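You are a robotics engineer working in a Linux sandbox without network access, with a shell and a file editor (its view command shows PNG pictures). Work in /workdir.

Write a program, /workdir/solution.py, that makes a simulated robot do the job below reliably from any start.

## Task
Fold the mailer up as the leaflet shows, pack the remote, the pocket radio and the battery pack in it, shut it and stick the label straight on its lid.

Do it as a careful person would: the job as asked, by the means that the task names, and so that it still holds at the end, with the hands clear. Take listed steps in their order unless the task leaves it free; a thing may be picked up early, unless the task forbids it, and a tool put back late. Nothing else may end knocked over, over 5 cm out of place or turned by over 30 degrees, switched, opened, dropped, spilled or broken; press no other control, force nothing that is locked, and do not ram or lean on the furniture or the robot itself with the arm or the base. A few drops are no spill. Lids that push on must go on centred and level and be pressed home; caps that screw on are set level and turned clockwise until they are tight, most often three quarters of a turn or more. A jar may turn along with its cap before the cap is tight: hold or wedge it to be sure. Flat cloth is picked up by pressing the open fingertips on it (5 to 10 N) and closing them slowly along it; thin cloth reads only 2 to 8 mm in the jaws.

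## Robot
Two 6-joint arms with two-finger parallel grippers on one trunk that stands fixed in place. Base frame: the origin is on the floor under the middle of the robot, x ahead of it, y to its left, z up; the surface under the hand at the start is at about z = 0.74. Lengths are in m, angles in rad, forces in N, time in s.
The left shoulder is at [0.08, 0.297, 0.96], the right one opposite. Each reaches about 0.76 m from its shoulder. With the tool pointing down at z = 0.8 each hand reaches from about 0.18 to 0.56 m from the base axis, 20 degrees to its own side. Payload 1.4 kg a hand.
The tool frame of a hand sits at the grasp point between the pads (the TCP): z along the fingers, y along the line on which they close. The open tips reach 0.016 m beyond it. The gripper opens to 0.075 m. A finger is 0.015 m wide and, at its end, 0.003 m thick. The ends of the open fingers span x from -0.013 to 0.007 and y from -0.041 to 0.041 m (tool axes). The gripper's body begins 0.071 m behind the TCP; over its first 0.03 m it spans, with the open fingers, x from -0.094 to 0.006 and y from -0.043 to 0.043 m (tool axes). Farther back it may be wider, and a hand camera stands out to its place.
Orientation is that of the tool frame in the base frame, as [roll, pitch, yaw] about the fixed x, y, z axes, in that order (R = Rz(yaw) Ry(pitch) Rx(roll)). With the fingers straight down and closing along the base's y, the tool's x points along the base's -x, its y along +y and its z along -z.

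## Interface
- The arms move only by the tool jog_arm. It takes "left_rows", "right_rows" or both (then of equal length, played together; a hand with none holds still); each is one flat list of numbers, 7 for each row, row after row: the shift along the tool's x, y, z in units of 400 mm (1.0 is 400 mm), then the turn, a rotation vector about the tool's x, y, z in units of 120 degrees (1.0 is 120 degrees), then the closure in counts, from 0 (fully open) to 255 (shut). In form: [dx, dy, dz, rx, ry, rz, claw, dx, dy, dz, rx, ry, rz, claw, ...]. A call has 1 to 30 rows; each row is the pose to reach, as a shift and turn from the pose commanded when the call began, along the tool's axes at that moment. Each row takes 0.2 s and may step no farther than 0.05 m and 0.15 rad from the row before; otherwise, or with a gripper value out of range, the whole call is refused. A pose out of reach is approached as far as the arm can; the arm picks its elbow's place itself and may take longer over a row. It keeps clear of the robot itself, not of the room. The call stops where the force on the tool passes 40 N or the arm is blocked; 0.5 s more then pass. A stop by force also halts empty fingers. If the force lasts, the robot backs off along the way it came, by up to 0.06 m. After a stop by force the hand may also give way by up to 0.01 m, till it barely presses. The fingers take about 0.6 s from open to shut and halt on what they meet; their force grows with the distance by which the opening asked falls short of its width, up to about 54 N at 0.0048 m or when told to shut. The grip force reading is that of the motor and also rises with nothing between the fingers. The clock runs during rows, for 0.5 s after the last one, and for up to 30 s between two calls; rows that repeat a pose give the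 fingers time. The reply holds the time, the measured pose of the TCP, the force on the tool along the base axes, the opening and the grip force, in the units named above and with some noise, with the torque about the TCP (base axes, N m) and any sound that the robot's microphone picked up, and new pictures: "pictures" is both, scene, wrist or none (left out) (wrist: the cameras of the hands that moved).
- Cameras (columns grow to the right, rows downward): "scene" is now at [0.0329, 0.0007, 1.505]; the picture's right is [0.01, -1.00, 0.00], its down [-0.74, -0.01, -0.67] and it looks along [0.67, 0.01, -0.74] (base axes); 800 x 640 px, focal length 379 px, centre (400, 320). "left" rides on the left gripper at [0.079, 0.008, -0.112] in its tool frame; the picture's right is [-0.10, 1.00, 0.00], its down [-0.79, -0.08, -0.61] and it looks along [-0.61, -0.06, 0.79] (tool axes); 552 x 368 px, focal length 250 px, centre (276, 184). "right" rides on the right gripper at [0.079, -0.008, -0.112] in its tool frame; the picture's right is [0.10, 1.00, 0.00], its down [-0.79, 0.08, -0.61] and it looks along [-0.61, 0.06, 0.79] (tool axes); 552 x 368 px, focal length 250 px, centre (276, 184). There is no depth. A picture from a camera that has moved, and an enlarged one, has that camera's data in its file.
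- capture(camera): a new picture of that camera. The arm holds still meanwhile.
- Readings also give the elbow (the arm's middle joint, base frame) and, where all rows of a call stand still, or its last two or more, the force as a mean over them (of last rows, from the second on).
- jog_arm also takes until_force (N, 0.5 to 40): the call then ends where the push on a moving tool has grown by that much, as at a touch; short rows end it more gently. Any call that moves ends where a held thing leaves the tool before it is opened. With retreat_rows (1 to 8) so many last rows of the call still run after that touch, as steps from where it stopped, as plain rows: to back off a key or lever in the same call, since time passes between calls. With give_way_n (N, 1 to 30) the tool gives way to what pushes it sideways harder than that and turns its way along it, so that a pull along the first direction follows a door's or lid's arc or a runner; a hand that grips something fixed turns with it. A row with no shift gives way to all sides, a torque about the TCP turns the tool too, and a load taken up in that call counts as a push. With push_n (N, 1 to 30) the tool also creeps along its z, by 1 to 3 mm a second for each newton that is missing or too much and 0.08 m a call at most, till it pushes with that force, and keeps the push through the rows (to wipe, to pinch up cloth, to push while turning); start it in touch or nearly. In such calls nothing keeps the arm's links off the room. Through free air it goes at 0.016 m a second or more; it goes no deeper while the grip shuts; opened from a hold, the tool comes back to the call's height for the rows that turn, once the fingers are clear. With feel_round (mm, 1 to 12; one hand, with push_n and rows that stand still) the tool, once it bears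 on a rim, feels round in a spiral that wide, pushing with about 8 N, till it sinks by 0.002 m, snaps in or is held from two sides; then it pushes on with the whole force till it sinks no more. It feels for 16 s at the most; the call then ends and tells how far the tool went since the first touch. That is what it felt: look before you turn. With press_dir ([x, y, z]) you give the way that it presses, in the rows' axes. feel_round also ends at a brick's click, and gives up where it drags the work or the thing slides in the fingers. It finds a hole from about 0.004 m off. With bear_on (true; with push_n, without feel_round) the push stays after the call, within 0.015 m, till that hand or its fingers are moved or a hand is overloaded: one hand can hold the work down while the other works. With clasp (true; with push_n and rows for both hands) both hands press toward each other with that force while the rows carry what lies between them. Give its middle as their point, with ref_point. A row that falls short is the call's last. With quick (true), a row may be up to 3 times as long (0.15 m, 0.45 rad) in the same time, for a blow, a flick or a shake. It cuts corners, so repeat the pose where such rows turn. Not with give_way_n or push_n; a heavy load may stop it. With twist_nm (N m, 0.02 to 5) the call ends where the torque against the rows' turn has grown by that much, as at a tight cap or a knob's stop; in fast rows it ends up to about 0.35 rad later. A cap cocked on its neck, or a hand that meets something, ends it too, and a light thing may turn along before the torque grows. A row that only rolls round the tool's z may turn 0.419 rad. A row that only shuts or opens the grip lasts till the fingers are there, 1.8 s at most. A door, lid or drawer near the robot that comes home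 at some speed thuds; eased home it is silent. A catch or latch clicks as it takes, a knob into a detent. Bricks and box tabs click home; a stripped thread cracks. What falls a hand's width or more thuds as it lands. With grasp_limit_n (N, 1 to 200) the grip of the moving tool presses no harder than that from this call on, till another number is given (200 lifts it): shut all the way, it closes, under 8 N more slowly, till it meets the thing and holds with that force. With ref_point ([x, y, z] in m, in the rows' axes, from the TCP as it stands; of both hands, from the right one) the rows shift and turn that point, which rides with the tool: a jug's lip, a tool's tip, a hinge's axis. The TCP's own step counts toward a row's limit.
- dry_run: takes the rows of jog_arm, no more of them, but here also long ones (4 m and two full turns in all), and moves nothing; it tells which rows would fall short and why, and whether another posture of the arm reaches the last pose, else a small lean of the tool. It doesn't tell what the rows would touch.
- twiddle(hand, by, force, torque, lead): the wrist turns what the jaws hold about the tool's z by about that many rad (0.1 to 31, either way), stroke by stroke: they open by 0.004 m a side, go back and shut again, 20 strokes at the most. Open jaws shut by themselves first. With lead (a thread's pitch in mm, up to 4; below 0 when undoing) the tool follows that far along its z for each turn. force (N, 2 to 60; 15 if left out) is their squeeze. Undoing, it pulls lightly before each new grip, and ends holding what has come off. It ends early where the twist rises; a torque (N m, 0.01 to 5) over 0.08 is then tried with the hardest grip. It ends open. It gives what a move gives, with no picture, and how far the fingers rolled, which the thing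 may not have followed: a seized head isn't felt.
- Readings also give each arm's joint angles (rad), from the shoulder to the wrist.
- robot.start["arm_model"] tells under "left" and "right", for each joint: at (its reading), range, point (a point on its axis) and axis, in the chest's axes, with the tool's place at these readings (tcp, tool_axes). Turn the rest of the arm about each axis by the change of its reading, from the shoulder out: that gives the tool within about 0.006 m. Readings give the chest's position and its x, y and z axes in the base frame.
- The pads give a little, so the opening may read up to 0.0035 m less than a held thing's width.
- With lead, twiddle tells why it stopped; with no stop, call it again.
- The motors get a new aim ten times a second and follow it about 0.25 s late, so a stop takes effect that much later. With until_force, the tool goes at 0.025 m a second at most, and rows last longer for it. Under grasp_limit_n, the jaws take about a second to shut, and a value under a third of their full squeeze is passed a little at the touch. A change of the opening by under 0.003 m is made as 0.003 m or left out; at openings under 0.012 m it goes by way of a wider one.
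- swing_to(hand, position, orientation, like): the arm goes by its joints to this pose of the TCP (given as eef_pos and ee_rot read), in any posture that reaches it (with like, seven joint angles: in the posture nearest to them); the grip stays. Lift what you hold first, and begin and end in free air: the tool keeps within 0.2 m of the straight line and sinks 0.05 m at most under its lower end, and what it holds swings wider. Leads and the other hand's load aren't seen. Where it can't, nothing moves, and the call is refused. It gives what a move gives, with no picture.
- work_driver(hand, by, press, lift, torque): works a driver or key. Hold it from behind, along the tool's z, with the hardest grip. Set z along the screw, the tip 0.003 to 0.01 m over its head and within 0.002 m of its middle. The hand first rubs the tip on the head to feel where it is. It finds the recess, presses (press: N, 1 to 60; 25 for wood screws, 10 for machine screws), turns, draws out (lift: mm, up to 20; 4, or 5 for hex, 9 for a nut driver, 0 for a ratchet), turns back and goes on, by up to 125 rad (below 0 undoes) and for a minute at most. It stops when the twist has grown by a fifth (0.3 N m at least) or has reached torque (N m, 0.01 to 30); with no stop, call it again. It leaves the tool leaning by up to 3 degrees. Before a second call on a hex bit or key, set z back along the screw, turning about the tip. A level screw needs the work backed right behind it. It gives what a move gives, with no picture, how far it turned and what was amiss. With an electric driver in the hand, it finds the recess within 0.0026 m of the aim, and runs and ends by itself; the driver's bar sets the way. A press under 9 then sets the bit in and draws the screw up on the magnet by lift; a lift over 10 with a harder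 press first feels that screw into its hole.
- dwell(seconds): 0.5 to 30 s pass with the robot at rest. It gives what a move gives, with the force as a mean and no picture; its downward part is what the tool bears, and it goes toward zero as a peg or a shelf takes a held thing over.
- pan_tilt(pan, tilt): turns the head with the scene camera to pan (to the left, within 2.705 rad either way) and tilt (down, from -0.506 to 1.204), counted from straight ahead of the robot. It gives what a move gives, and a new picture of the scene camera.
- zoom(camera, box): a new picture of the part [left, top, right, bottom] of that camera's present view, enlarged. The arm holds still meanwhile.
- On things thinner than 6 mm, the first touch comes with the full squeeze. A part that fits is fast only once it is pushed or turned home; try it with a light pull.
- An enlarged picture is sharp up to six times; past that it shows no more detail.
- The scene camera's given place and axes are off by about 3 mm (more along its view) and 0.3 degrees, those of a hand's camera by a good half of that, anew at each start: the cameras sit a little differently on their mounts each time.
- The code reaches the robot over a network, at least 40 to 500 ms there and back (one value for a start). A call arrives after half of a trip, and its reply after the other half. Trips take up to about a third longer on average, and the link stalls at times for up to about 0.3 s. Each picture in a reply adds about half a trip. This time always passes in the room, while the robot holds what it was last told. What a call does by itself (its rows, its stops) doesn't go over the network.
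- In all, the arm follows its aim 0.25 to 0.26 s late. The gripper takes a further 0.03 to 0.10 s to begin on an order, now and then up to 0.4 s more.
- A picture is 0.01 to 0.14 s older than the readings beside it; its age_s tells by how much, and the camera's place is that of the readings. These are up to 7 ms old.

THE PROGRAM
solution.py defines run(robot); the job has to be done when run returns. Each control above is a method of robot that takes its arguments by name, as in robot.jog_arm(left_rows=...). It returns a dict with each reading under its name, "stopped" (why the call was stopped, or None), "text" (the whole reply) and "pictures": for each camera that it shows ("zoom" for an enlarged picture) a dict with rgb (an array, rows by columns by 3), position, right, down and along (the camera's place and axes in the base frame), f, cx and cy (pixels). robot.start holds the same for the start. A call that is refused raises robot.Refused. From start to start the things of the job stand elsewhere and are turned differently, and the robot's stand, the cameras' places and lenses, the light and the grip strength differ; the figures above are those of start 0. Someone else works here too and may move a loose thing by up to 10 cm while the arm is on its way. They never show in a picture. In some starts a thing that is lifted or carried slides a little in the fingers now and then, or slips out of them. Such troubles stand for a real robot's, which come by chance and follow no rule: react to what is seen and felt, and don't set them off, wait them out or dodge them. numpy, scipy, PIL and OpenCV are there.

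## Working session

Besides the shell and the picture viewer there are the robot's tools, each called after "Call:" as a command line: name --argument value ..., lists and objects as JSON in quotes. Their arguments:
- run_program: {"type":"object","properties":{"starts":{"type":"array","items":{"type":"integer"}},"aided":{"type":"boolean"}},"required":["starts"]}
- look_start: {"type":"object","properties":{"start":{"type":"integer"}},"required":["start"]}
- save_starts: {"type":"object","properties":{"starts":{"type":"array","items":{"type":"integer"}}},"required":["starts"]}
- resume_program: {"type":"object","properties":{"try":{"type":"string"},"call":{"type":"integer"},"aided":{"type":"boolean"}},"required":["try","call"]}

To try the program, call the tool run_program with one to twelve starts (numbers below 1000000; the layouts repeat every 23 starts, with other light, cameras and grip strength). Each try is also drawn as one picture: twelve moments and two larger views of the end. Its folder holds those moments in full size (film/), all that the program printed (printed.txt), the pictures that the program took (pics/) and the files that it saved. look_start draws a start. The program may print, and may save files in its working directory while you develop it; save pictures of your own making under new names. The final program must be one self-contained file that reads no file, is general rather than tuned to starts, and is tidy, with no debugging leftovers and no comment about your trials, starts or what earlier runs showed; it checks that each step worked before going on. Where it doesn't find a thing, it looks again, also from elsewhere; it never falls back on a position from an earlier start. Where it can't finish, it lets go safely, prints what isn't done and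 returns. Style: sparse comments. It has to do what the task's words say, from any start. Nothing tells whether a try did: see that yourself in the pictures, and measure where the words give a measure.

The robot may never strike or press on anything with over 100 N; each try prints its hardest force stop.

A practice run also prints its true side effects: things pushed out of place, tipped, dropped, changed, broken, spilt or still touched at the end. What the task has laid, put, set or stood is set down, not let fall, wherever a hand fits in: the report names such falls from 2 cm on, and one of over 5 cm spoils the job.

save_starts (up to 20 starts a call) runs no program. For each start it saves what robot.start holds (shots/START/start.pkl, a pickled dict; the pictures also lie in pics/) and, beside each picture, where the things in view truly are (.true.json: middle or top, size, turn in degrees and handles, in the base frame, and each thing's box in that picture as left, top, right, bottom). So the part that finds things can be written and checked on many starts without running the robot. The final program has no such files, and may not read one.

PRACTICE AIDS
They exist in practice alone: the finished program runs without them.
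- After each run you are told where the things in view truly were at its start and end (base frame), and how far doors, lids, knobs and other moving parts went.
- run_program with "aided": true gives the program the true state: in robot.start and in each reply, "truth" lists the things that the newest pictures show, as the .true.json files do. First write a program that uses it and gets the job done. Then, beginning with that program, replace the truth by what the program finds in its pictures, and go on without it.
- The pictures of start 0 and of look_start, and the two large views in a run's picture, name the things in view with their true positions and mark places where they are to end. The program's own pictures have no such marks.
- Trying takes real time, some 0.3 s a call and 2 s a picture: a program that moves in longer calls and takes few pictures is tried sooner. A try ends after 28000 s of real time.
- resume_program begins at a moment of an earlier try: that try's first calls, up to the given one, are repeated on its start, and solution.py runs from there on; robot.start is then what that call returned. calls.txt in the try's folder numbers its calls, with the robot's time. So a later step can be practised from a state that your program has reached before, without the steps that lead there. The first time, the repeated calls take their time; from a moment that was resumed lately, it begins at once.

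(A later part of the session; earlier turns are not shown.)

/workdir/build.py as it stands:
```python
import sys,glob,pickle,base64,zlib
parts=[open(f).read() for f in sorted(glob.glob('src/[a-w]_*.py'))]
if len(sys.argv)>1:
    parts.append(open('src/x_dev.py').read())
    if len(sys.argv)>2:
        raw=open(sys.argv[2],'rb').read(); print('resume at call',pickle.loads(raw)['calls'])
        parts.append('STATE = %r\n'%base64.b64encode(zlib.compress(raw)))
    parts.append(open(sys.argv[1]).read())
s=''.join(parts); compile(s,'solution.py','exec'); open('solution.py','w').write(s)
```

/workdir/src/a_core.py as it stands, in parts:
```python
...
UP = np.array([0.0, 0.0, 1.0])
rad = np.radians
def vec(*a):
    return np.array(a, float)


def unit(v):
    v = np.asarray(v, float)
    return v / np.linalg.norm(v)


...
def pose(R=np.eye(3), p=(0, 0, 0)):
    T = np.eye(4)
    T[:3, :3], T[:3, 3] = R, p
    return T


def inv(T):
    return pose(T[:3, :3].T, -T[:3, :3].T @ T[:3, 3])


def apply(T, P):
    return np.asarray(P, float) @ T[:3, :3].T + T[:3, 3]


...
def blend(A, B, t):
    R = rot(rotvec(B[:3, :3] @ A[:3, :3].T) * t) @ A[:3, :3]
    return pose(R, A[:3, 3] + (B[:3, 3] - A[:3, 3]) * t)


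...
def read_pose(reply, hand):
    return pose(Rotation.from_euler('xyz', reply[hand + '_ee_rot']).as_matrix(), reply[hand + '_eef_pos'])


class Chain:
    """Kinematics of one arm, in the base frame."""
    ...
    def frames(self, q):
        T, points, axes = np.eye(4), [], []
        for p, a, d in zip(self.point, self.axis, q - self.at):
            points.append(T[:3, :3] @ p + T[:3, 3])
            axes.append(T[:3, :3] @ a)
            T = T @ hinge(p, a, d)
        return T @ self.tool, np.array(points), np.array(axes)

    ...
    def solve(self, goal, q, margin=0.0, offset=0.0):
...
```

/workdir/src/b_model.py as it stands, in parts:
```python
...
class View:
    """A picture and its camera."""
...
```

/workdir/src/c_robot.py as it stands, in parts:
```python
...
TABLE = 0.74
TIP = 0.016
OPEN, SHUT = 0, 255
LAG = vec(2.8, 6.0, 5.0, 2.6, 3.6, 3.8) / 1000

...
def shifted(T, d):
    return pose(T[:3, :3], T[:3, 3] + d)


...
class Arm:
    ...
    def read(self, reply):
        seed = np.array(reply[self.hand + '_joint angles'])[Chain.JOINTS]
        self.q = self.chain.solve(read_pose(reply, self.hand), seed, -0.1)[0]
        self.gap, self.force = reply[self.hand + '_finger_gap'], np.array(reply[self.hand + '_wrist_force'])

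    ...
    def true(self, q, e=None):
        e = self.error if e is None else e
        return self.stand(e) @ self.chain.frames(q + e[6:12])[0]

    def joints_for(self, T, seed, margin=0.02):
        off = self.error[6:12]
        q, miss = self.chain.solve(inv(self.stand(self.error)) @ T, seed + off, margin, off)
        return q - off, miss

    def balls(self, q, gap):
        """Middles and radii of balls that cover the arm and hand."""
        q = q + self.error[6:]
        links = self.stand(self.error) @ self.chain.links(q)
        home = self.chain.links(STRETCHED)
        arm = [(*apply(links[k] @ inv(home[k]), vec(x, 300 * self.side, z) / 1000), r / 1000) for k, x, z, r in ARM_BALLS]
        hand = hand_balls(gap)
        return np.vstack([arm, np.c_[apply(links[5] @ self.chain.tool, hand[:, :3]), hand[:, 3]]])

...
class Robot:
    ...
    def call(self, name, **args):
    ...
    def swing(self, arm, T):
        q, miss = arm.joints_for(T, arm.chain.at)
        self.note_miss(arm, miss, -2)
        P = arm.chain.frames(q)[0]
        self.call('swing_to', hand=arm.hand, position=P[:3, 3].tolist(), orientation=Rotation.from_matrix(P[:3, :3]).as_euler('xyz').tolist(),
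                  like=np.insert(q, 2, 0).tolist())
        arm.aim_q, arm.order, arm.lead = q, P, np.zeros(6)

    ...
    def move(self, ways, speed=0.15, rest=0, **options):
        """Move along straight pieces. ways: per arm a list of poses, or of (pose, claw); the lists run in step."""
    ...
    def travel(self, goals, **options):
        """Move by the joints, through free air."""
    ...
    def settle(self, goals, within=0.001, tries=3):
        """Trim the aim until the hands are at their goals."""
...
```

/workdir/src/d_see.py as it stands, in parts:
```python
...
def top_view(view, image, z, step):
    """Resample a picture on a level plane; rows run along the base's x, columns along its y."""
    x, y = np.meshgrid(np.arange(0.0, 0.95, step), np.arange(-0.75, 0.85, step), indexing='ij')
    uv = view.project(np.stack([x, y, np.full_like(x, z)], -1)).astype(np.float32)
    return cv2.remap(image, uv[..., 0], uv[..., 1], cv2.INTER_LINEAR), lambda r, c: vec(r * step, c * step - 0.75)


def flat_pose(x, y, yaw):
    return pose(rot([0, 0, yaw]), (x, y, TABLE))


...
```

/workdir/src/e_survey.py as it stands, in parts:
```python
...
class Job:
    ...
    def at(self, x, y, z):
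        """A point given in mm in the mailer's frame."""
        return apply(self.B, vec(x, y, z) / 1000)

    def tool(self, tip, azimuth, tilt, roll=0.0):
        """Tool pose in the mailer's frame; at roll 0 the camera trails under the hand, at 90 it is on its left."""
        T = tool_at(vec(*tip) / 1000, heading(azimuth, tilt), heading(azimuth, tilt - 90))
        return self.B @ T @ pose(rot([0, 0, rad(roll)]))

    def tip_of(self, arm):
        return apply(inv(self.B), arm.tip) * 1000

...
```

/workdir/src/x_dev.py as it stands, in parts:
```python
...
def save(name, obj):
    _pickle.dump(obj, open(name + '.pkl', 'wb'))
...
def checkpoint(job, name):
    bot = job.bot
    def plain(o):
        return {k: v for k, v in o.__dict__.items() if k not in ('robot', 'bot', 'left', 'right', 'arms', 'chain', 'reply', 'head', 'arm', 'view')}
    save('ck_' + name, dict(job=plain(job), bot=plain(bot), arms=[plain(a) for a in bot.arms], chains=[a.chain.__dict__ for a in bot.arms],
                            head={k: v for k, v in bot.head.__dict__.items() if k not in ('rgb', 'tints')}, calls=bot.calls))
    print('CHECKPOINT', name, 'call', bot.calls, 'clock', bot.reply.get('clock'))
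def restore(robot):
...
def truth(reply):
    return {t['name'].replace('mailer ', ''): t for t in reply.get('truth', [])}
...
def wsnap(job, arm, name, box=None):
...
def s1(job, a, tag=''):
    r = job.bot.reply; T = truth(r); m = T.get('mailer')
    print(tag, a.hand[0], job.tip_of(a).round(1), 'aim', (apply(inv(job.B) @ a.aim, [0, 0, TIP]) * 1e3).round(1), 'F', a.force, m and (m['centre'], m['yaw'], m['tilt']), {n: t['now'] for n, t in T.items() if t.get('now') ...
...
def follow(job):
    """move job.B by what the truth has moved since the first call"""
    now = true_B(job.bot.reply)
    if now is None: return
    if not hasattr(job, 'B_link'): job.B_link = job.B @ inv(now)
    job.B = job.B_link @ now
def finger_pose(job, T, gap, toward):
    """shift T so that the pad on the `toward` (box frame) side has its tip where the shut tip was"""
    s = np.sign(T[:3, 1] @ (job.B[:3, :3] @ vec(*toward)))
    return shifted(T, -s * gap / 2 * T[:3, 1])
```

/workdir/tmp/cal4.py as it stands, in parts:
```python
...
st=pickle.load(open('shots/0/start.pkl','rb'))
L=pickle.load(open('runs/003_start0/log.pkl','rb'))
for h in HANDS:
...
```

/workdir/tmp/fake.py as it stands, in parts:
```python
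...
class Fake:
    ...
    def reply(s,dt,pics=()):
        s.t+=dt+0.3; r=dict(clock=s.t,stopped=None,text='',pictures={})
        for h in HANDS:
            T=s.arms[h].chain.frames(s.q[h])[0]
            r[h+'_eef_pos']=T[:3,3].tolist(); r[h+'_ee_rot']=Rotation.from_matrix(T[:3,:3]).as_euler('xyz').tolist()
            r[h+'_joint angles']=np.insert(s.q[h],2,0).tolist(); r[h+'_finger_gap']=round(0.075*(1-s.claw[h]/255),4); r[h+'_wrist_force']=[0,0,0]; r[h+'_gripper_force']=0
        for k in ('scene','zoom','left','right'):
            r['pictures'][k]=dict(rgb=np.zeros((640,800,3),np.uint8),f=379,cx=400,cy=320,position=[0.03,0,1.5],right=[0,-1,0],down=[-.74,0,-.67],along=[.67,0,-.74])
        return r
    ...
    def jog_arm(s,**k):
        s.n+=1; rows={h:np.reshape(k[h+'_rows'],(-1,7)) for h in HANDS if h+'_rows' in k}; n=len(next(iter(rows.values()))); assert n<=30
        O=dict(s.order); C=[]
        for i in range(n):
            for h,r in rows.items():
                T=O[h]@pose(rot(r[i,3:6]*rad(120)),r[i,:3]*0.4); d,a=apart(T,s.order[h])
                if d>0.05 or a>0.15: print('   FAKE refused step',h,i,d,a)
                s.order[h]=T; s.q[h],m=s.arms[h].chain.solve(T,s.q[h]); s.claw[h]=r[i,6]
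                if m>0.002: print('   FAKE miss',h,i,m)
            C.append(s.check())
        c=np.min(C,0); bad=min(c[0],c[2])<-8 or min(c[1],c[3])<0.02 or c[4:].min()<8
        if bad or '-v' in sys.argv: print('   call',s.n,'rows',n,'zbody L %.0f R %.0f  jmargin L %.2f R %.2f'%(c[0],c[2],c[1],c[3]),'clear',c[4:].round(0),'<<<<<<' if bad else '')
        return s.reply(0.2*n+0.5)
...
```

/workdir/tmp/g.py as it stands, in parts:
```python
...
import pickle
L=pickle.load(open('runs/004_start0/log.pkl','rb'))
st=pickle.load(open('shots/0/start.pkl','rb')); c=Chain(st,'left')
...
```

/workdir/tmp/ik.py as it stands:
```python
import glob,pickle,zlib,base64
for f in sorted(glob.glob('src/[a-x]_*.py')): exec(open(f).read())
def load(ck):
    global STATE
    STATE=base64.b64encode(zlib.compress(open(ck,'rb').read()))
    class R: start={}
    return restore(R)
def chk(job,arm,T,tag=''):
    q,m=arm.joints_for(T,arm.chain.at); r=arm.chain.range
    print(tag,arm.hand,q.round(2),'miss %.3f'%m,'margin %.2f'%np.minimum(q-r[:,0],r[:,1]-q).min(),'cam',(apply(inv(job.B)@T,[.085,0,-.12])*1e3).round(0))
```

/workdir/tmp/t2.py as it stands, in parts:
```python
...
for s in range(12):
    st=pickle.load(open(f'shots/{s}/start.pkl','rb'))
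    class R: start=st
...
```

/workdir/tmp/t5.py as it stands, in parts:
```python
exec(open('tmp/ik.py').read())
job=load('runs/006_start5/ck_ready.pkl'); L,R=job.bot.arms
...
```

```bash
cd /workdir && cat > tmp/e10.py <<'E'
def slide(job,arm,goal,deep):
    bot=job.bot
    P=lambda z: job.tool((0,20,z),90,0,0)
    bot.move({arm:(P(10),OPEN)}); bot.move({arm:P(deep)},speed=0.05); s1(job,arm,'press')
    D=goal@inv(job.B)
    for t in (0.33,0.66,1):
        bot.move({arm:blend(P(deep),D@P(deep),t)},speed=0.06); s1(job,arm,'slid')
    T=arm.now
    bot.move({arm:[T,shifted(T,0.03*UP)]}); follow(job); s1(job,arm,'up')
    if not truth(bot.reply): job.B=goal
def run(robot):
    job=restore(robot)
    bot,L,R=job.bot,job.left,job.right
    bot.swing(R,job.tool((0,20,50),90,0,0)); follow(job)
    slide(job,R,flat_pose(0.42,0.0,-np.pi/2),-20)
    hold=lambda z,dy=0,dx=0: job.tool((55+dx,-10+dy,z),180,35,0)
    bot.move({R:[(hold(50),SHUT),hold(12)]})
    bot.move({R:hold(-28)},speed=0.05); s1(job,R,'hold'); follow(job)
    def say(tag,off):
        r=bot.reply; T=truth(r); m=T.get('mailer')
        print(tag,(job.tip_of(L)-off).round(1),'aim',(apply(inv(job.B)@L.aim,[0,0,TIP])*1e3-off).round(1),'F',L.force,m and (m['centre'],m['yaw'],m['tilt']),{n:t['now'] for n,t in T.items() if t.get('now')},r['stopped'] or '')
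    def f(a,r,dz=0):
        return finger_pose(job,job.tool((-65,-64-r*np.cos(rad(a)),r*np.sin(rad(a))+dz),90,22,90),0.075,(0,-1,-1))
    off=apply(inv(job.B)@f(0,0),[0,0,TIP])*1e3-vec(-65,-64,0)
    bot.swing(L,f(0,72,50)); bot.move({L:(f(0,72,8),OPEN)}); bot.settle({L:f(0,72,8)})
    bot.move({L:f(0,72,-2)},speed=0.03); say('down',off)
    bot.move({L:[f(0,70,1),f(0,55,1)]},speed=0.03); say('push',off)
    bot.move({L:f(0,42,2),R:hold(-28,-10)},speed=0.03); say('push',off)
    for z in (5,8,12,16,22,28,34):
        bot.move({L:f(0,42-z/4,z)},speed=0.03); say(z,off)
    bot.move({L:f(0,75,34),R:hold(-28)},speed=0.05); say('off',off); follow(job)
    bot.move({L:f(0,75,90)})
    def g(a,r,dz=0,t=22):
        return finger_pose(job,job.tool((-103-r*np.cos(rad(a)),0,r*np.sin(rad(a))+dz),0,t,-90),0.075,(-1,0,-1))
    off=apply(inv(job.B)@g(0,0),[0,0,TIP])*1e3-vec(-103,0,0)
    bot.travel({L:g(0,142,90)}); bot.move({L:g(0,142,8)}); bot.settle({L:g(0,142,8)})
    bot.move({L:g(0,142,-2)},speed=0.03); say('down',off)
    bot.move({L:[g(0,140,1),g(0,122,1)]},speed=0.03); say('push',off)
    for a in (4,8,12,16,20,25,30,40,50,60):
        bot.move({L:g(a,120)},speed=0.04); say(a,off)
    wsnap(job,L,'side')
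    bot.move({L:g(55,160)},speed=0.1); say('off',off)
    bot.call('dwell',seconds=5); say('later',off)
    checkpoint(job,'a')
E
python3 build.py tmp/e10.py runs/006_start5/ck_ready.pkl && python3 tmp/fake.py 2>&1 | cut -c1-200 | grep -v "F \["
```

```text
resume at call 21
   call 22 swing [269.43   0.1   81.     0.16 420.92 106.55]
   call 30 rows 4 zbody L 269 R -10  jmargin L 0.10 R 1.03 clear [451. 107.] <<<<<<
   call 31 swing [75.75  0.1  -9.81  1.04 49.09 53.55]
   call 32 rows 2 zbody L 31 R -10  jmargin L 0.98 R 1.04 clear [28. 52.] <<<<<<
   call 33 rows 1 zbody L 35 R -10  jmargin L 1.00 R 1.04 clear [25. 55.] <<<<<<
   call 34 rows 1 zbody L 33 R -10  jmargin L 0.98 R 1.04 clear [28. 53.] <<<<<<
   call 35 rows 1 zbody L 34 R -10  jmargin L 1.00 R 1.04 clear [25. 55.] <<<<<<
   call 36 rows 2 zbody L 21 R -10  jmargin L 0.97 R 1.04 clear [27. 50.] <<<<<<
   call 37 rows 4 zbody L 26 R -10  jmargin L 0.99 R 1.04 clear [15. 57.] <<<<<<
   call 38 rows 3 zbody L 26 R -5  jmargin L 1.04 R 1.04 clear [ 3. 74.] <<<<<<
   call 39 rows 1 zbody L 33 R -5  jmargin L 1.07 R 1.04 clear [ 5. 86.] <<<<<<
   call 40 rows 1 zbody L 36 R -5  jmargin L 1.08 R 1.04 clear [ 6. 87.] <<<<<<
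   call 46 rows 5 zbody L 61 R -8  jmargin L 0.99 R 1.03 clear [23. 50.] <<<<<<
SNAP 0 side
   TRUE None {}
CHECKPOINT a call 67 clock 68.50000000000003
sim time 68.50000000000003
```

Call:
resume_program --try "006_start5" --call 21 --aided true

```text
start 5: the program ran to its end; ended at 124 s after 45 calls; force stops 0; side effects: parcel is still touched; picture: runs/012_start5/film.png
truly, at the start (base frame, m): mailer middle [0.365, -0.052, 0.741], turned -82.0 degrees; remote middle [0.586, 0.256, 0.748], turned 99.0 degrees; mailer inside top [0.369, -0.051, 0.743], turned -82.0 degrees; pocket radio middle [0.322, 0.414, 0.749], turned 83.0 degrees; battery pack middle [0.488, 0.218, 0.748], turned -44.0 degrees; label middle [0.594, -0.294, 0.815], turned -107.0 degrees; mailer front wall middle [0.27, -0.065, 0.741], turned to 0.0 degrees (shut 90.0, open 0.0); mailer right front ear middle [0.289, -0.192, 0.741], turned to -0.0 degrees (shut 90.0, open 0.0); mailer right outer wall middle [0.384, -0.186, 0.741], turned to 0.0 degrees (shut 90.0, open 0.0); mailer back wall middle [0.461, -0.038, 0.741], turned to -0.0 degrees (shut 90.0, open 0.0); mailer right wall top middle [0.389, -0.222, 0.741], turned to 0.0 degrees (shut 90.0, open 0.0); mailer left front ear middle [0.253, 0.062, 0.741], turned to -0.0 degrees (shut 90.0, open 0.0); mailer left outer wall middle [0.346, 0.083, 0.741], turned to 0.0 degrees (shut 90.0, open 0.0); mailer right back ear middle [0.477, -0.166, 0.741], turned to 0.0 degrees (shut 90.0, open 0.0); mailer right inner wall middle [0.394, -0.257, 0.741], turned to 0.0 degrees (shut 90.0, open 0.0); mailer left wall top middle [0.341, 0.119, 0.741], turned to 0.0 degrees (shut 90.0, open 0.0)
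truly, at the end (base frame, m): mailer middle [0.409, -0.008, 0.741], turned -87.0 degrees; remote middle [0.586, 0.256, 0.748], turned 99.0 degrees; mailer inside top [0.413, -0.008, 0.743], turned -87.0 degrees; pocket radio middle [0.322, 0.414, 0.749], turned 83.0 degrees; battery pack middle [0.49, 0.218, 0.748], turned -45.0 degrees; label middle [0.594, -0.294, 0.815], turned -107.0 degrees; mailer right outer wall middle [0.415, -0.144, 0.741], turned to 0.0 degrees (shut 90.0, open 0.0); mailer right front ear middle [0.32, -0.141, 0.742], turned to 0.0 degrees (shut 90.0, open 0.0); mailer front wall middle [0.313, -0.013, 0.741], turned to 0.0 degrees (shut 90.0, open 0.0); mailer right wall top middle [0.417, -0.18, 0.742], turned to -0.0 degrees (shut 90.0, open 0.0); mailer right back ear middle [0.51, -0.132, 0.742], turned to 0.0 degrees (shut 90.0, open 0.0); mailer back wall middle [0.505, -0.003, 0.741], turned to 0.0 degrees (shut 90.0, open 0.0); mailer right inner wall middle [0.419, -0.215, 0.742], turned to -0.0 degrees (shut 90.0, open 0.0); mailer left wall top middle [0.401, 0.164, 0.742], turned to -0.1 degrees (shut 90.0, open 0.0); mailer left outer wall middle [0.402, 0.128, 0.742], turned to 0.1 degrees (shut 90.0, open 0.0); mailer left inner wall middle [0.399, 0.199, 0.742], turned to 0.0 degrees (shut 90.0, open 0.0)
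truly, parts that move: mailer front wall turns from 90 (shut) to 0 (open) degrees: 0 at the start, 0 to 0.1 on the way, 0 at the end; mailer right front ear turns from 90 (shut) to 0 (open) degrees: -0 at the start, -0 to -0 on the way, 0 at the end; mailer right outer wall turns from 90 (shut) to 0 (open) degrees: 0 at the start, 0 to 0.1 on the way, 0 at the end; mailer back wall turns from 90 (shut) to 0 (open) degrees: -0 at the start, -0 to -0 on the way, 0 at the end; mailer right wall top turns from 90 (shut) to 0 (open) degrees: 0 at the start, 0 to 0 on the way, -0 at the end; mailer left front ear turns from 90 (shut) to 0 (open) degrees: -0 at the start, -0 to -0 on the way, 0 at the end; mailer left outer wall turns from 90 (shut) to 0 (open) degrees: 0 at the start, 0 to 6.5 on the way, 0.1 at the end; mailer right back ear turns from 90 (shut) to 0 (open) degrees: 0 at the start, 0 to 0 on the way, 0 at the end
.2, 'left wall top': 0.1} 
off [ -65.8 -140.4   31.9] aim [ -65. -139.   34.] F [ 1.  -2.  -1.9] ([0.408, -0.009, 0.741], -87.0, 0) {'left outer wall': 0.2, 'left wall top': 0.1} 
down [-246.6   -0.     0.9] aim [-245.   -0.   -2.] F [-4.5 -0.2  5.1] ([0.408, -0.008, 0.741], -87.0, 0) {'left wall top': 0.1, 'left outer wall': 0.2} 
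push [-236.7   -0.8    0.1] aim [-225.   -0.    1.] F [-2.9  3.8  1.5] ([0.408, -0.008, 0.741], -87.0, 0) {} 
4 [-236.5   -0.9    2.6] aim [-222.7   -0.1    8.4] F [ 0.1  3.5 -1.8] ([0.408, -0.008, 0.741], -87.0, 0) {'left outer wall': 1.2} 
8 [-235.9   -0.9   12. ] aim [-221.8   -0.    16.7] F [-4.8  2.7 -1.3] ([0.409, -0.008, 0.741], -87.0, 0) {'left inner wall': 1.7, 'left wall top': 2.0, 'left outer wall': 3.6} 
12 [-234.7   -0.7   19.8] aim [-220.4   -0.    25. ] F [-0.5  3.5 -1.2] ([0.409, -0.008, 0.741], -87.0, 0) {'left inner wall': 3.6, 'left wall top': 3.9, 'left outer wall': 5.0} 
16 [-232.7   -0.7   27.8] aim [-218.4   -0.    33.1] F [-0.5  4.3 -1.3] ([0.409, -0.008, 0.741], -87.0, 0) {'left inner wall': 5.5, 'left wall top': 5.9, 'left outer wall': 6.5} 
20 [-226.4   -1.9   37.3] aim [-215.8   -0.    41. ] F [ 0.7  1.3 -1.5] ([0.409, -0.008, 0.741], -87.0, 0) {'left wall top': -0.1, 'left outer wall': 0.1} 
25 [-214.4    0.6   47.6] aim [-211.8   -0.    50.7] F [-0.1 -0.1 -0.6] ([0.409, -0.008, 0.741], -87.0, 0) {'left wall top': -0.1, 'left outer wall': 0.1} 
30 [-210.2    0.8   57. ] aim [-206.9   -0.    60. ] F [ 0.9  1.1 -1.3] ([0.409, -0.008, 0.741], -87.0, 0) {'left wall top': -0.1, 'left outer wall': 0.1} 
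40 [-196.9    0.1   75.7] aim [-194.9   -0.1   77.2] F [-1.   0.4 -0.7] ([0.409, -0.008, 0.741], -87.0, 0) {'left wall top': -0.1, 'left outer wall': 0.1} 
50 [-181.5   -0.4   90.7] aim [-180.1   -0.1   91.9] F [-1.2  0.2 -0.5] ([0.409, -0.008, 0.741], -87.0, 0) {'left outer wall': 0.1, 'left wall top': -0.1} 
60 [-164.5    0.6  103.5] aim [-163.    -0.1  103.9] F [-1.   0.6 -1.6] ([0.409, -0.008, 0.741], -87.0, 0) {'left outer wall': 0.1, 'left wall top': -0.1} 
SNAP 0 side
   TRUE ([0.409, -0.008, 0.741], -87.0, 0) {'left outer wall': 0.1, 'left wall top': -0.1}
off [-195.8   -0.   129.8] aim [-194.8   -0.   131.1] F [-3.3 -0.7 -2.3] ([0.409, -0.008, 0.741], -87.0, 0) {'left wall top': -0.1, 'left outer wall': 0.1} 
later [-195.7    0.2  130. ] aim [-194.8   -0.   131.1] F [ 0.5  0.5 -1.5] ([0.409, -0.008, 0.741], -87.0, 0) {'left wall top': -0.1, 'left outer wall': 0.1} 
CHECKPOINT a call 66 clock 124.2
```

```bash
cd /workdir; cut -c1-200 runs/012_start5/printed.txt | head -22
```

```text
press r [-0.1 18.2  1.9] aim [  0.  20. -20.] F [-2.7 -0.9 11.1] ([0.365, -0.052, 0.741], -82.0, 0) {}
slid r [-2.9 18.1  3.2] aim [-13.3  39.4 -20. ] F [-9.  -9.2 10. ] ([0.366, -0.05, 0.741], -82.0, 0) {}
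slid r [-16.1  34.2   4. ] aim [-26.5  58.7 -20. ] F [-3.6 -2.9  3.2] ([0.378, -0.037, 0.741], -83.0, 0) {'front wall': 0.1, 'left outer wall': 0.1}
slid r [-35.7  59.4   3.7] aim [-40.2  78.6 -20. ] F [-6.2 -6.4  7.8] ([0.396, -0.017, 0.741], -85.0, 0) {'front wall': 0.1}
up r [-7.7 22.3 34.1] aim [-6.7 22.6 33.7] F [-8.7 -7.2  0.1] ([0.397, -0.017, 0.741], -85.0, 0) {'front wall': 0.1}
hold r [52.1 -9.9  4.4] aim [ 55. -10. -28.] F [-6.9 -7.7 21.5] ([0.399, -0.015, 0.741], -85.0, 0) {'right outer wall': 0.1, 'front wall': 0.1, 'left outer wall': 0.1, 'right lid wing': 0.1}
down [ -64.7 -137.7    0.2] aim [ -65. -136.   -2.] F [0.1 0.1 6.2] ([0.399, -0.014, 0.741], -85.0, 0) {'front wall': 0.1, 'right outer wall': 0.1, 'left outer wall': 0.1} 
push [ -65.5 -127.5   -0.4] aim [ -65. -119.    1.] F [-3.5  2.2  2.4] ([0.399, -0.014, 0.741], -85.0, 0) {'right outer wall': 0.1, 'left outer wall': 0.1} 
push [ -69.5 -119.2   -1.2] aim [ -65. -106.    2.] F [-4.6  4.8  3.4] ([0.405, -0.01, 0.741], -86.0, 0) {} 
5 [ -68.6 -114.9    0.8] aim [ -65.  -104.8    5. ] F [ 0.  -1.6 -1.7] ([0.408, -0.009, 0.741], -87.0, 0) {'left outer wall': 0.2, 'left wall top': 0.1} 
8 [ -65.9 -109.     4.6] aim [ -65. -104.    8.] F [-0.1 -1.4 -2.2] ([0.408, -0.009, 0.741], -87.0, 0) {'left outer wall': 0.2, 'left wall top': 0.1} 
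12 [ -64.1 -105.4    9.8] aim [ -65. -103.   12.] F [-0.2  0.3 -1.3] ([0.408, -0.009, 0.741], -87.0, 0) {'left outer wall': 0.2, 'left wall top': 0.1} 
16 [ -62.4 -103.6   14.5] aim [ -65. -102.   16.] F [-0.6 -0.3 -1.7] ([0.408, -0.009, 0.741], -87.0, 0) {'left outer wall': 0.2, 'left wall top': 0.1} 
22 [ -62.5 -102.6   20.7] aim [ -65.  -100.5   22. ] F [ 0.  -1.9 -1.9] ([0.408, -0.009, 0.741], -87.0, 0) {'left outer wall': 0.2, 'left wall top': 0.1} 
28 [ -60.9 -101.1   27.1] aim [-65. -99.  28.] F [ 3.7 -2.3 -3.2] ([0.408, -0.009, 0.741], -87.0, 0) {'left outer wall': 0.2, 'left wall top': 0.1} 
34 [ -62.2 -100.    32.1] aim [-65.  -97.5  34. ] F [-1.   0.7 -2.3] ([0.408, -0.009, 0.741], -87.0, 0) {'left outer wall': 0.2, 'left wall top': 0.1} 
off [ -65.8 -140.4   31.9] aim [ -65. -139.   34.] F [ 1.  -2.  -1.9] ([0.408, -0.009, 0.741], -87.0, 0) {'left outer wall': 0.2, 'left wall top': 0.1} 
down [-246.6   -0.     0.9] aim [-245.   -0.   -2.] F [-4.5 -0.2  5.1] ([0.408, -0.008, 0.741], -87.0, 0) {'left wall top': 0.1, 'left outer wall': 0.2} 
push [-236.7   -0.8    0.1] aim [-225.   -0.    1.] F [-2.9  3.8  1.5] ([0.408, -0.008, 0.741], -87.0, 0) {} 
4 [-236.5   -0.9    2.6] aim [-222.7   -0.1    8.4] F [ 0.1  3.5 -1.8] ([0.408, -0.008, 0.741], -87.0, 0) {'left outer wall': 1.2} 
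8 [-235.9   -0.9   12. ] aim [-221.8   -0.    16.7] F [-4.8  2.7 -1.3] ([0.409, -0.008, 0.741], -87.0, 0) {'left inner wall': 1.7, 'left wall top': 2.0, 'left outer wall': 3.6} 
12 [-234.7   -0.7   19.8] aim [-220.4   -0.    25. ] F [-0.5  3.5 -1.2] ([0.409, -0.008, 0.741], -87.0, 0) {'left inner wall': 3.6, 'left wall top': 3.9, 'left outer wall': 5.0} 
```

```bash
cd /workdir && cat > tmp/t6.py <<'E'
exec(open('tmp/ik.py').read())
import json
for run in ('003_start0','004_start0'):
    log=pickle.load(open(f'runs/{run}/log.pkl','rb')); print(type(log),len(log))
    x=log[3] if isinstance(log,list) else log
    print(type(x), x.keys() if isinstance(x,dict) else [type(a) for a in x])
ims=[]
for s in range(12):
    st=pickle.load(open(f'shots/{s}/start.pkl','rb')); v=View(st['pictures']['scene'])
    im,place=top_view(v,v.rgb,TABLE,0.003)
    im=im[::-1,::-1].copy()
    for x in (0.175,0.2,0.25): cv2.line(im,(0,im.shape[0]-1-int(x/0.003)),(im.shape[1],im.shape[0]-1-int(x/0.003)),(255,255,0) if x>0.18 else (255,0,0),1)
    cv2.putText(im,str(s),(5,25),0,0.8,(255,255,255),2)
    ims.append(np.clip(im[:275,50:480]*1.6,0,255).astype(np.uint8))
_Image.fromarray(np.vstack([np.hstack(ims[i:i+3]) for i in range(0,12,3)])).save('tmp/v.png')
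E
python3 tmp/t6.py
```

```text
<class 'list'> 38
<class 'dict'> dict_keys(['stopped', 'text', 'clock', 'left_eef_pos', 'left_ee_rot', 'left_wrist_force', 'left_ft_torque', 'left_finger_gap', 'left_gripper_force', 'left_joint angles', 'left_elbow', 'right_eef_pos', 'right_ee_rot', 'right_wrist_force', 'right_ft_torque', 'right_finger_gap', 'right_gripper_force', 'right_joint angles', 'right_elbow', "left joints allow a turn about the tool's z of", 'chest position', 'chest axes', 'head pan, tilt', 'truth', 'pictures', 'cmd', 'hand'])
<class 'list'> 5
<class 'dict'> dict_keys(['stopped', 'text', '4.00 times; it has an f, cx and cy of its own', 'pictures', 'at'])
```

View /workdir/tmp/v.png

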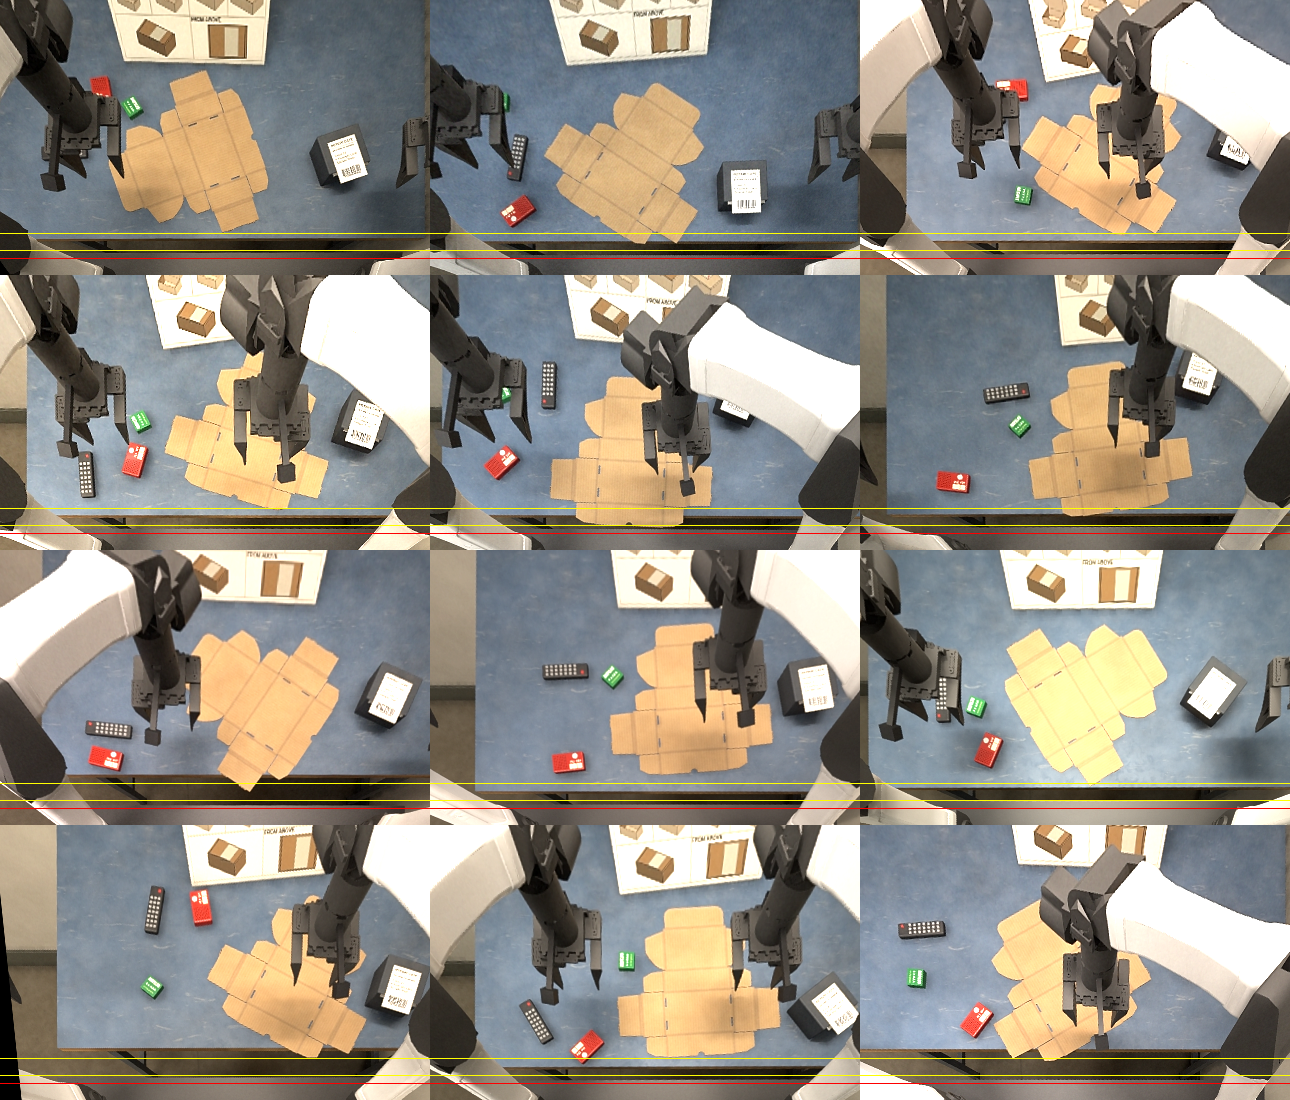

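```bash
cd /workdir && cat > tmp/t7.py <<'E'
exec(open('tmp/ik.py').read())
log=pickle.load(open('runs/003_start0/log.pkl','rb')); st=pickle.load(open('shots/0/start.pkl','rb'))
print(log[3]['text'])
D=[]
for r in log:
    if 'cmd' not in r or 'left_eef_pos' not in r: continue
    h=r['hand']; c=Chain(st,h); cmd=r['cmd']
    if isinstance(cmd,tuple): cmd=pose(cmd[1],cmd[0]) if np.ndim(cmd[0])==1 else pose(*cmd)
    q=c.solve(read_pose(r,h),np.array(r[h+'_joint angles'])[Chain.JOINTS],-0.1)[0]; qc=c.solve(cmd,q,-0.1)[0]
    T,P,A=c.frames(q); J=np.vstack([np.cross(A,T[:3,3]-P).T,A.T])
    tau=J.T@np.r_[r[h+'_wrist_force'],r[h+'_ft_torque']]
    D.append((q-qc,tau)); 
D=np.array(D); print(len(D))
for j in range(6):
    k=np.polyfit(D[:,0,j],D[:,1,j],1); print(j,k,np.corrcoef(D[:,0,j],D[:,1,j])[0,1],D[:,0,j].std(),D[:,1,j].std())
E
python3 tmp/t7.py
```

```text
clock: 11.7
left_eef_pos: [0.3756, 0.0378, 0.8021]
left_ee_rot: [-2.923, 0.466, 2.262]
left_wrist_force: [6.3, -4.0, -2.1]
left_ft_torque: [0.09, 0.03, 0.07]
left_finger_gap: 0.0749
left_gripper_force: 0.1
left_joint angles: [0.586, 0.541, 0.0, 1.911, 0.3, 1.23, -0.278]
left_elbow: [0.19, 0.2139, 1.1859]
right_eef_pos: [0.299, -0.4008, 0.9511]
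right_ee_rot: [-3.133, 0.001, 3.138]
right_wrist_force: [0.3, 0.1, 0.2]
right_ft_torque: [0.02, -0.02, 0.02]
right_finger_gap: 0.0749
right_gripper_force: 0.1
right_joint angles: [-0.339, 0.11, 0.0, 1.824, 1.204, 1.58, -0.333]
right_elbow: [0.1062, -0.3159, 1.2221]
left joints allow a turn about the tool's z of: [1.745, -2.443]
chest position: [-0.0, 0.0, 0.9599]
chest axes: [[1.0, 0.0, 0.0], [0.0, 1.0, 0.0], [0.0, 0.0, 1.0]]
head pan, tilt: [0.009, 0.836]
34
0 [-9.1375 -0.086 ] -0.06112512161461879 0.0038331887884601925 0.5730172143224321
1 [-14.0449   0.058 ] -0.12036127040876321 0.007310142835983068 0.8530162721434956
2 [102.4689  -0.0155] 0.4794553267188719 0.008908571090883265 1.9039340371349842
3 [-58.8229   0.0691] -0.27837662979113637 0.006399723558129969 1.352306571498681
4 [12.6176 -0.0219] 0.2279794810032553 0.004022448917536173 0.2226230288070776
5 [6.2478 0.0011] 0.203856396280343 0.00500152585595567 0.15328719846105057
```

```bash
cd /workdir && cat > tmp/t8.py <<'E'
exec(open('tmp/ik.py').read())
job=load('runs/006_start5/ck_ready.pkl'); L,R=job.bot.arms; B0=job.B
def Bat(x,y,yaw): return B0@inv(flat_pose(.365,-.052,rad(-82)))@flat_pose(x,y,rad(yaw)) if 0 else flat_pose(x+.003,y+.001,rad(yaw+.25))
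# (arm,B,aim,az,tilt,roll,tip,F)
D=[(R,Bat(.365,-.052,-82),(80,20,-12),170,30,0,(79.5,16.6,4.8),(-5.1,-3.8,16.9)),
(R,Bat(.365,-.052,-82),(50,0,-12),175,38,0,(48.5,-1.5,5.5),(-5,-5.2,15.9)),
(R,Bat(.365,-.052,-82),(50,0,-20),175,38,0,(46.9,1.1,5),(-5.5,-7.4,20.7)),
(R,Bat(.383,-.025,-84),(60,10,-15),180,40,0,(56.6,11,6),(-4.6,-3.9,15)),
(R,Bat(.397,-.017,-85),(55,-10,-28),180,35,0,(52.1,-9.9,4.4),(-6.9,-7.7,21.5)),
(R,Bat(.365,-.052,-82),(0,20,-20),90,0,0,(-.1,18.2,1.9),(-2.7,-.9,11.1)),
(R,Bat(.365,-.052,-82),(-13.3,39.4,-20),90,0,0,(-2.9,18.1,3.2),(-9,-9.2,10)),
(L,Bat(.408,-.008,-87),(-225,0,1),0,22,-90,(-236.7,-.8,.1),(-2.9,3.8,1.5))]
rows=[]
for a,B,aim,az,t,roll,tip,F in D:
    job.B=B; T=job.tool(aim,az,t,roll); q,m=a.joints_for(T,a.chain.at); Tn,P,A=a.chain.frames(q+a.error[6:])
    J=np.cross(A,apply(Tn,[0,0,TIP])-P).T
    rows.append((J,B[:3,:3]@(vec(*tip)-aim)/1000,vec(*F)))
for kp in ([80,80,80,10,10,10],[80,80,80,40,10,10],[80,80,80,40,15,15]):
    print(kp)
    for J,d,F in rows: print('  ',np.linalg.solve(J@np.diag(1/vec(*kp))@J.T,d).round(1),F)
fit=least_squares(lambda x:np.r_[np.concatenate([np.linalg.solve(J@np.diag(np.exp(-x))@J.T,d)-F for J,d,F in rows]),x-np.log([80,80,80,40,10,10])],np.log([80,80,80,40,10,10]))
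print(np.exp(fit.x),fit.fun[:-6].std())
E
python3 tmp/t8.py
```

```text
[80, 80, 80, 10, 10, 10]
   [-3.3 -4.2 13.6] [-5.1 -3.8 16.9]
   [-2.9 -5.9 14.4] [-5.  -5.2 15.9]
   [-3.7 -8.  19.9] [-5.5 -7.4 20.7]
   [-2.5 -5.  12.7] [-4.6 -3.9 15. ]
   [-4.4 -8.4 22.2] [-6.9 -7.7 21.5]
   [-0.6 -1.2  9.4] [-2.7 -0.9 11.1]
   [-2.7 -2.8 10. ] [-9.  -9.2 10. ]
   [-0.4  3.   1.4] [-2.9  3.8  1.5]
[80, 80, 80, 40, 10, 10]
   [-7.2 -7.1 18.1] [-5.1 -3.8 16.9]
   [-5.9 -8.9 17.8] [-5.  -5.2 15.9]
   [ -7.3 -11.5  24.1] [-5.5 -7.4 20.7]
   [-5.2 -7.6 15.5] [-4.6 -3.9 15. ]
   [ -9.2 -13.3  27.8] [-6.9 -7.7 21.5]
   [-4.3 -4.4 14. ] [-2.7 -0.9 11.1]
   [-10.5  -9.5  18.8] [-9.  -9.2 10. ]
   [-1.5  3.5  2.6] [-2.9  3.8  1.5]
[80, 80, 80, 40, 15, 15]
   [-7.6 -6.8 18.4] [-5.1 -3.8 16.9]
   [-6.5 -8.5 18.5] [-5.  -5.2 15.9]
   [ -8. -11.  25.] [-5.5 -7.4 20.7]
   [-5.8 -7.2 16.2] [-4.6 -3.9 15. ]
   [-10.1 -12.7  28.6] [-6.9 -7.7 21.5]
   [-4.4 -4.3 14.1] [-2.7 -0.9 11.1]
   [-10.7  -9.5  18.9] [-9.  -9.2 10. ]
   [-1.4  4.   2.3] [-2.9  3.8  1.5]
[ 60.1637  67.6666 303.3796  24.1607  25.145    4.9186] 1.333468246336794
```

```bash
cd /workdir && python3 - <<'E'
s=open('src/c_robot.py').read()
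s=s.replace("""LAG = vec(""","""STIFFNESS = vec(80, 80, 80, 20, 10, 10)
LAG = vec(""")
s=s.replace("""    def balls(self, q, gap):""","""    def jacobian(self, q, point):
        _, points, axes = self.chain.frames(q + self.error[6:])
        return np.cross(axes, point - points).T

    def pressing(self, T, force, point=None):
        \"\"\"The aim with which the soft joints hold the tool at T while it exerts this force.\"\"\"
        q = self.joints_for(T, self.aim_q)[0]
        return self.true(q + self.jacobian(q, apply(T, [0, 0, TIP]) if point is None else point).T @ force / STIFFNESS)

    def balls(self, q, gap):""")
open('src/c_robot.py','w').write(s)
E
cat >> src/x_dev.py <<'E'
_log = []
_call = Robot.call
def _logged(self, name, **args):
    r = _call(self, name, **args)
    if 'left_eef_pos' in r:
        _log.append(dict(n=self.calls, name=name, clock=r.get('clock'), truth=r.get('truth'), stopped=r['stopped'], text=r['text'][-200:],
                         **{a.hand: dict(q=a.q, order=a.order, aim_q=a.aim_q, lead=a.lead, F=a.force, M=r.get(a.hand + '_ft_torque'), gap=a.gap, grip=r[a.hand + '_gripper_force']) for a in self.arms}))
        save('log', _log)
    return r
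Robot.call = _logged
def angles_of(reply):
    short = lambda n: ''.join(w[0] for w in n.split()[:-1]) + '_' + n.split()[-1] if ' ' in n else n
    return {short(n): t['now'] for n, t in truth(reply).items() if abs(t.get('now', 0)) > 0.15}
def say(job, a, tag, point=(0, 0, TIP)):
    r = job.bot.reply; m = truth(r).get('mailer'); at = lambda T: (apply(inv(job.B) @ T, point) * 1e3).round(1)
    print(job.bot.calls, tag, a.hand[0], at(a.now), 'aim', at(a.aim), 'F', (a.force @ job.B[:3, :3]).round(1), m and (*m['centre'][:2], m['yaw'], m['tilt']), angles_of(r), r['stopped'] or '')
E
cat > tmp/e11.py <<'E'
def slide(job,arm,goal,N=5):
    bot=job.bot
    P=job.tool((0,20,3),90,0,0)
    bot.move({arm:(shifted(P,0.007*UP),OPEN)}); bot.move({arm:arm.pressing(P,-N*UP)},speed=0.05); say(job,arm,'press')
    D=goal@inv(job.B); d=unit((D@P)[:3,3]-P[:3,3])
    bot.move({arm:[arm.pressing(blend(P,D@P,t),-N*UP+0.5*N*d) for t in np.linspace(0,1,5)]},speed=0.06); say(job,arm,'slid')
    T=arm.now
    bot.move({arm:[T,shifted(T,0.03*UP)]}); follow(job); say(job,arm,'up')
    if not truth(bot.reply): job.B=goal
def run(robot):
    job=restore(robot)
    bot,L,R=job.bot,job.left,job.right
    bot.swing(R,job.tool((0,20,50),90,0,0)); follow(job)
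    slide(job,R,flat_pose(0.41,-0.02,-np.pi/2))
    W=lambda *f: job.B[:3,:3]@vec(*f)
    H=job.tool((60,0,5),180,35,0)
    bot.move({R:[(shifted(H,0.045*UP),SHUT),shifted(H,0.007*UP)]})
    bot.move({R:R.pressing(H,W(0,0,-20))},speed=0.05); say(job,R,'hold'); follow(job)
    def f(y,z,N=0,V=0):
        T=job.tool((-65,y,z),90,22,90); P=finger_pose(job,T,0.075,(0,-1,-1))
        return L.pressing(P,W(0,N,V),apply(T,[0,0,TIP]))
    pt=apply(inv(f(0,0)),job.at(-65,0,0))
    bot.swing(L,f(-136,50)); bot.move({L:(f(-136,8),OPEN)}); bot.settle({L:f(-136,8)})
    bot.move({L:f(-136,0,0,-2)},speed=0.03); say(job,L,'down',pt)
    bot.move({L:[f(-134,1),f(-129,0.5,3)]},speed=0.03); say(job,L,'touch',pt)
    bot.move({L:f(-129,0.5,10,1),R:R.pressing(H,W(0,-5,-20))},speed=0.05); say(job,L,'push',pt)
    bot.move({L:f(-129,6,10,3)},speed=0.05); say(job,L,'lift',pt)
    bot.move({L:f(-127,15,10,4)},speed=0.05); say(job,L,'lift',pt)
    bot.move({L:f(-120,30,10,4)},speed=0.05); say(job,L,'lift',pt)
    bot.move({L:f(-140,30),R:R.pressing(H,W(0,0,-20))},speed=0.05); say(job,L,'off',pt); follow(job)
    bot.move({L:f(-140,90)})
    def g(x,z,N=0,V=0):
        T=job.tool((x,0,z),0,45,-90); P=finger_pose(job,T,0.075,(-1,0,-1))
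        return L.pressing(P,W(N,0,V),apply(T,[0,0,TIP]))
    pt=apply(inv(g(0,0)),job.at(0,0,0))
    bot.travel({L:g(-245,90)}); bot.move({L:g(-245,9)}); bot.settle({L:g(-245,9)})
    bot.move({L:g(-245,1.5,0,-2)},speed=0.03); say(job,L,'down',pt)
    bot.move({L:[g(-243,2),g(-238,1.5,4)]},speed=0.03); say(job,L,'push',pt)
    bot.move({L:g(-238,12,4,1)},speed=0.04); say(job,L,'lift',pt)
    bot.move({L:[g(-238,5,3),g(-243,4)]},speed=0.03); say(job,L,'lower',pt)
    bot.move({L:g(-243,1.5,0,-1.5)},speed=0.03); say(job,L,'down',pt)
    bot.move({L:[g(-241,2),g(-230,3,1.5)]},speed=0.03); say(job,L,'scoop',pt)
    bot.move({L:g(-220,8,1.5)},speed=0.03); say(job,L,'scoop',pt)
    arc=lambda a,r=112: g(-103-r*np.cos(rad(a)),r*np.sin(rad(a)))
    a0=5
    for top in (15,30,45,60,90,120):
        bot.move({L:[arc(a) for a in np.linspace(a0,top,5)[1:]]},speed=0.1); say(job,L,f'top {top}',pt)
        a0=max(5,top-55)
        bot.move({L:[arc(a) for a in np.linspace(top,a0,5)[1:]]},speed=0.1); say(job,L,f'back {a0}',pt)
    bot.call('dwell',seconds=15); say(job,L,'later',pt)
    wsnap(job,L,'side')
E
python3 build.py tmp/e11.py runs/006_start5/ck_ready.pkl && python3 tmp/fake.py 2>&1 | cut -c1-200 | grep -v "F \["
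```

```text
resume at call 21
   call 22 swing [269.43   0.1   81.     0.16 420.92 106.55]
   call 28 rows 9 zbody L 269 R -26  jmargin L 0.10 R 0.97 clear [462. 107.] <<<<<<
   call 29 swing [ 75.76   0.1  -25.62   0.99  71.69  43.5 ]
   call 30 rows 2 zbody L 31 R -26  jmargin L 1.04 R 0.99 clear [46. 42.] <<<<<<
   call 31 rows 1 zbody L 35 R -26  jmargin L 1.06 R 0.99 clear [44. 45.] <<<<<<
   call 32 rows 1 zbody L 33 R -26  jmargin L 1.04 R 0.99 clear [46. 43.] <<<<<<
   call 33 rows 1 zbody L 34 R -26  jmargin L 1.06 R 0.99 clear [44. 45.] <<<<<<
   call 34 rows 3 zbody L 19 R -26  jmargin L 1.03 R 0.99 clear [43. 40.] <<<<<<
   call 35 rows 6 zbody L 25 R -26  jmargin L 1.04 R 0.99 clear [39. 44.] <<<<<<
   call 36 rows 4 zbody L 38 R -30  jmargin L 1.08 R 0.99 clear [36. 65.] <<<<<<
   call 37 rows 2 zbody L 54 R -30  jmargin L 1.07 R 1.01 clear [39. 81.] <<<<<<
   call 38 rows 2 zbody L 64 R -30  jmargin L 1.07 R 1.01 clear [44. 88.] <<<<<<
   call 39 rows 2 zbody L 77 R -30  jmargin L 1.07 R 1.01 clear [ 50. 100.] <<<<<<
   call 40 rows 8 zbody L 55 R -28  jmargin L 1.05 R 0.98 clear [53. 37.] <<<<<<
   call 41 rows 2 zbody L 88 R -20  jmargin L 0.85 R 0.98 clear [73. 39.] <<<<<<
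   call 42 rows 18 zbody L 93 R -20  jmargin L 0.51 R 0.98 clear [70. 57.] <<<<<<
   call 43 rows 3 zbody L 22 R -20  jmargin L 0.60 R 0.98 clear [241. 125.] <<<<<<
   call 44 rows 1 zbody L 26 R -20  jmargin L 0.74 R 0.98 clear [241. 129.] <<<<<<
   call 45 rows 1 zbody L 25 R -20  jmargin L 0.75 R 0.98 clear [241. 126.] <<<<<<
   call 46 rows 1 zbody L 25 R -20  jmargin L 0.74 R 0.98 clear [241. 129.] <<<<<<
   call 47 rows 3 zbody L 9 R -20  jmargin L 0.76 R 0.98 clear [243. 124.] <<<<<<
   call 48 rows 6 zbody L 16 R -20  jmargin L 0.69 R 0.98 clear [220. 126.] <<<<<<
   call 49 rows 2 zbody L 31 R -20  jmargin L 0.68 R 0.98 clear [219. 126.] <<<<<<
   call 50 rows 6 zbody L 19 R -20  jmargin L 0.69 R 0.98 clear [221. 125.] <<<<<<
   call 51 rows 2 zbody L 12 R -20  jmargin L 0.76 R 0.98 clear [242. 126.] <<<<<<
   call 52 rows 5 zbody L 17 R -20  jmargin L 0.72 R 0.98 clear [220. 126.] <<<<<<
   call 53 rows 2 zbody L 25 R -20  jmargin L 0.72 R 0.98 clear [210. 126.] <<<<<<
   call 54 rows 4 zbody L 32 R -20  jmargin L 0.75 R 0.98 clear [207. 126.] <<<<<<
   call 55 rows 4 zbody L 23 R -20  jmargin L 0.75 R 0.98 clear [208. 125.] <<<<<<
   call 56 rows 4 zbody L 40 R -20  jmargin L 0.75 R 0.98 clear [199. 127.] <<<<<<
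   call 57 rows 4 zbody L 23 R -20  jmargin L 0.75 R 0.98 clear [204. 125.] <<<<<<
   call 58 rows 4 zbody L 47 R -20  jmargin L 0.72 R 0.98 clear [188. 129.] <<<<<<
   call 59 rows 4 zbody L 23 R -20  jmargin L 0.74 R 0.98 clear [197. 125.] <<<<<<
   call 60 rows 8 zbody L 41 R -20  jmargin L 0.72 R 0.98 clear [173. 127.] <<<<<<
   call 61 rows 8 zbody L 23 R -20  jmargin L 0.72 R 0.98 clear [180. 125.] <<<<<<
   call 62 rows 12 zbody L 41 R -20  jmargin L 0.72 R 0.98 clear [125. 127.] <<<<<<
   call 63 rows 8 zbody L 77 R -20  jmargin L 0.72 R 0.98 clear [140. 135.] <<<<<<
   call 64 rows 12 zbody L 93 R -20  jmargin L 0.72 R 0.98 clear [ 69. 141.] <<<<<<
   call 65 rows 8 zbody L 114 R -20  jmargin L 0.73 R 0.98 clear [ 84. 151.] <<<<<<
SNAP 0 side
   TRUE None {}
sim time 95.90000000000003
```

```bash
cd /workdir && sed -i 's/bad=min(c\[0\],c\[2\])<-8 or/bad=min(c[0],c[2])<-35 or/' tmp/fake.py
```

```text
(no output)
```

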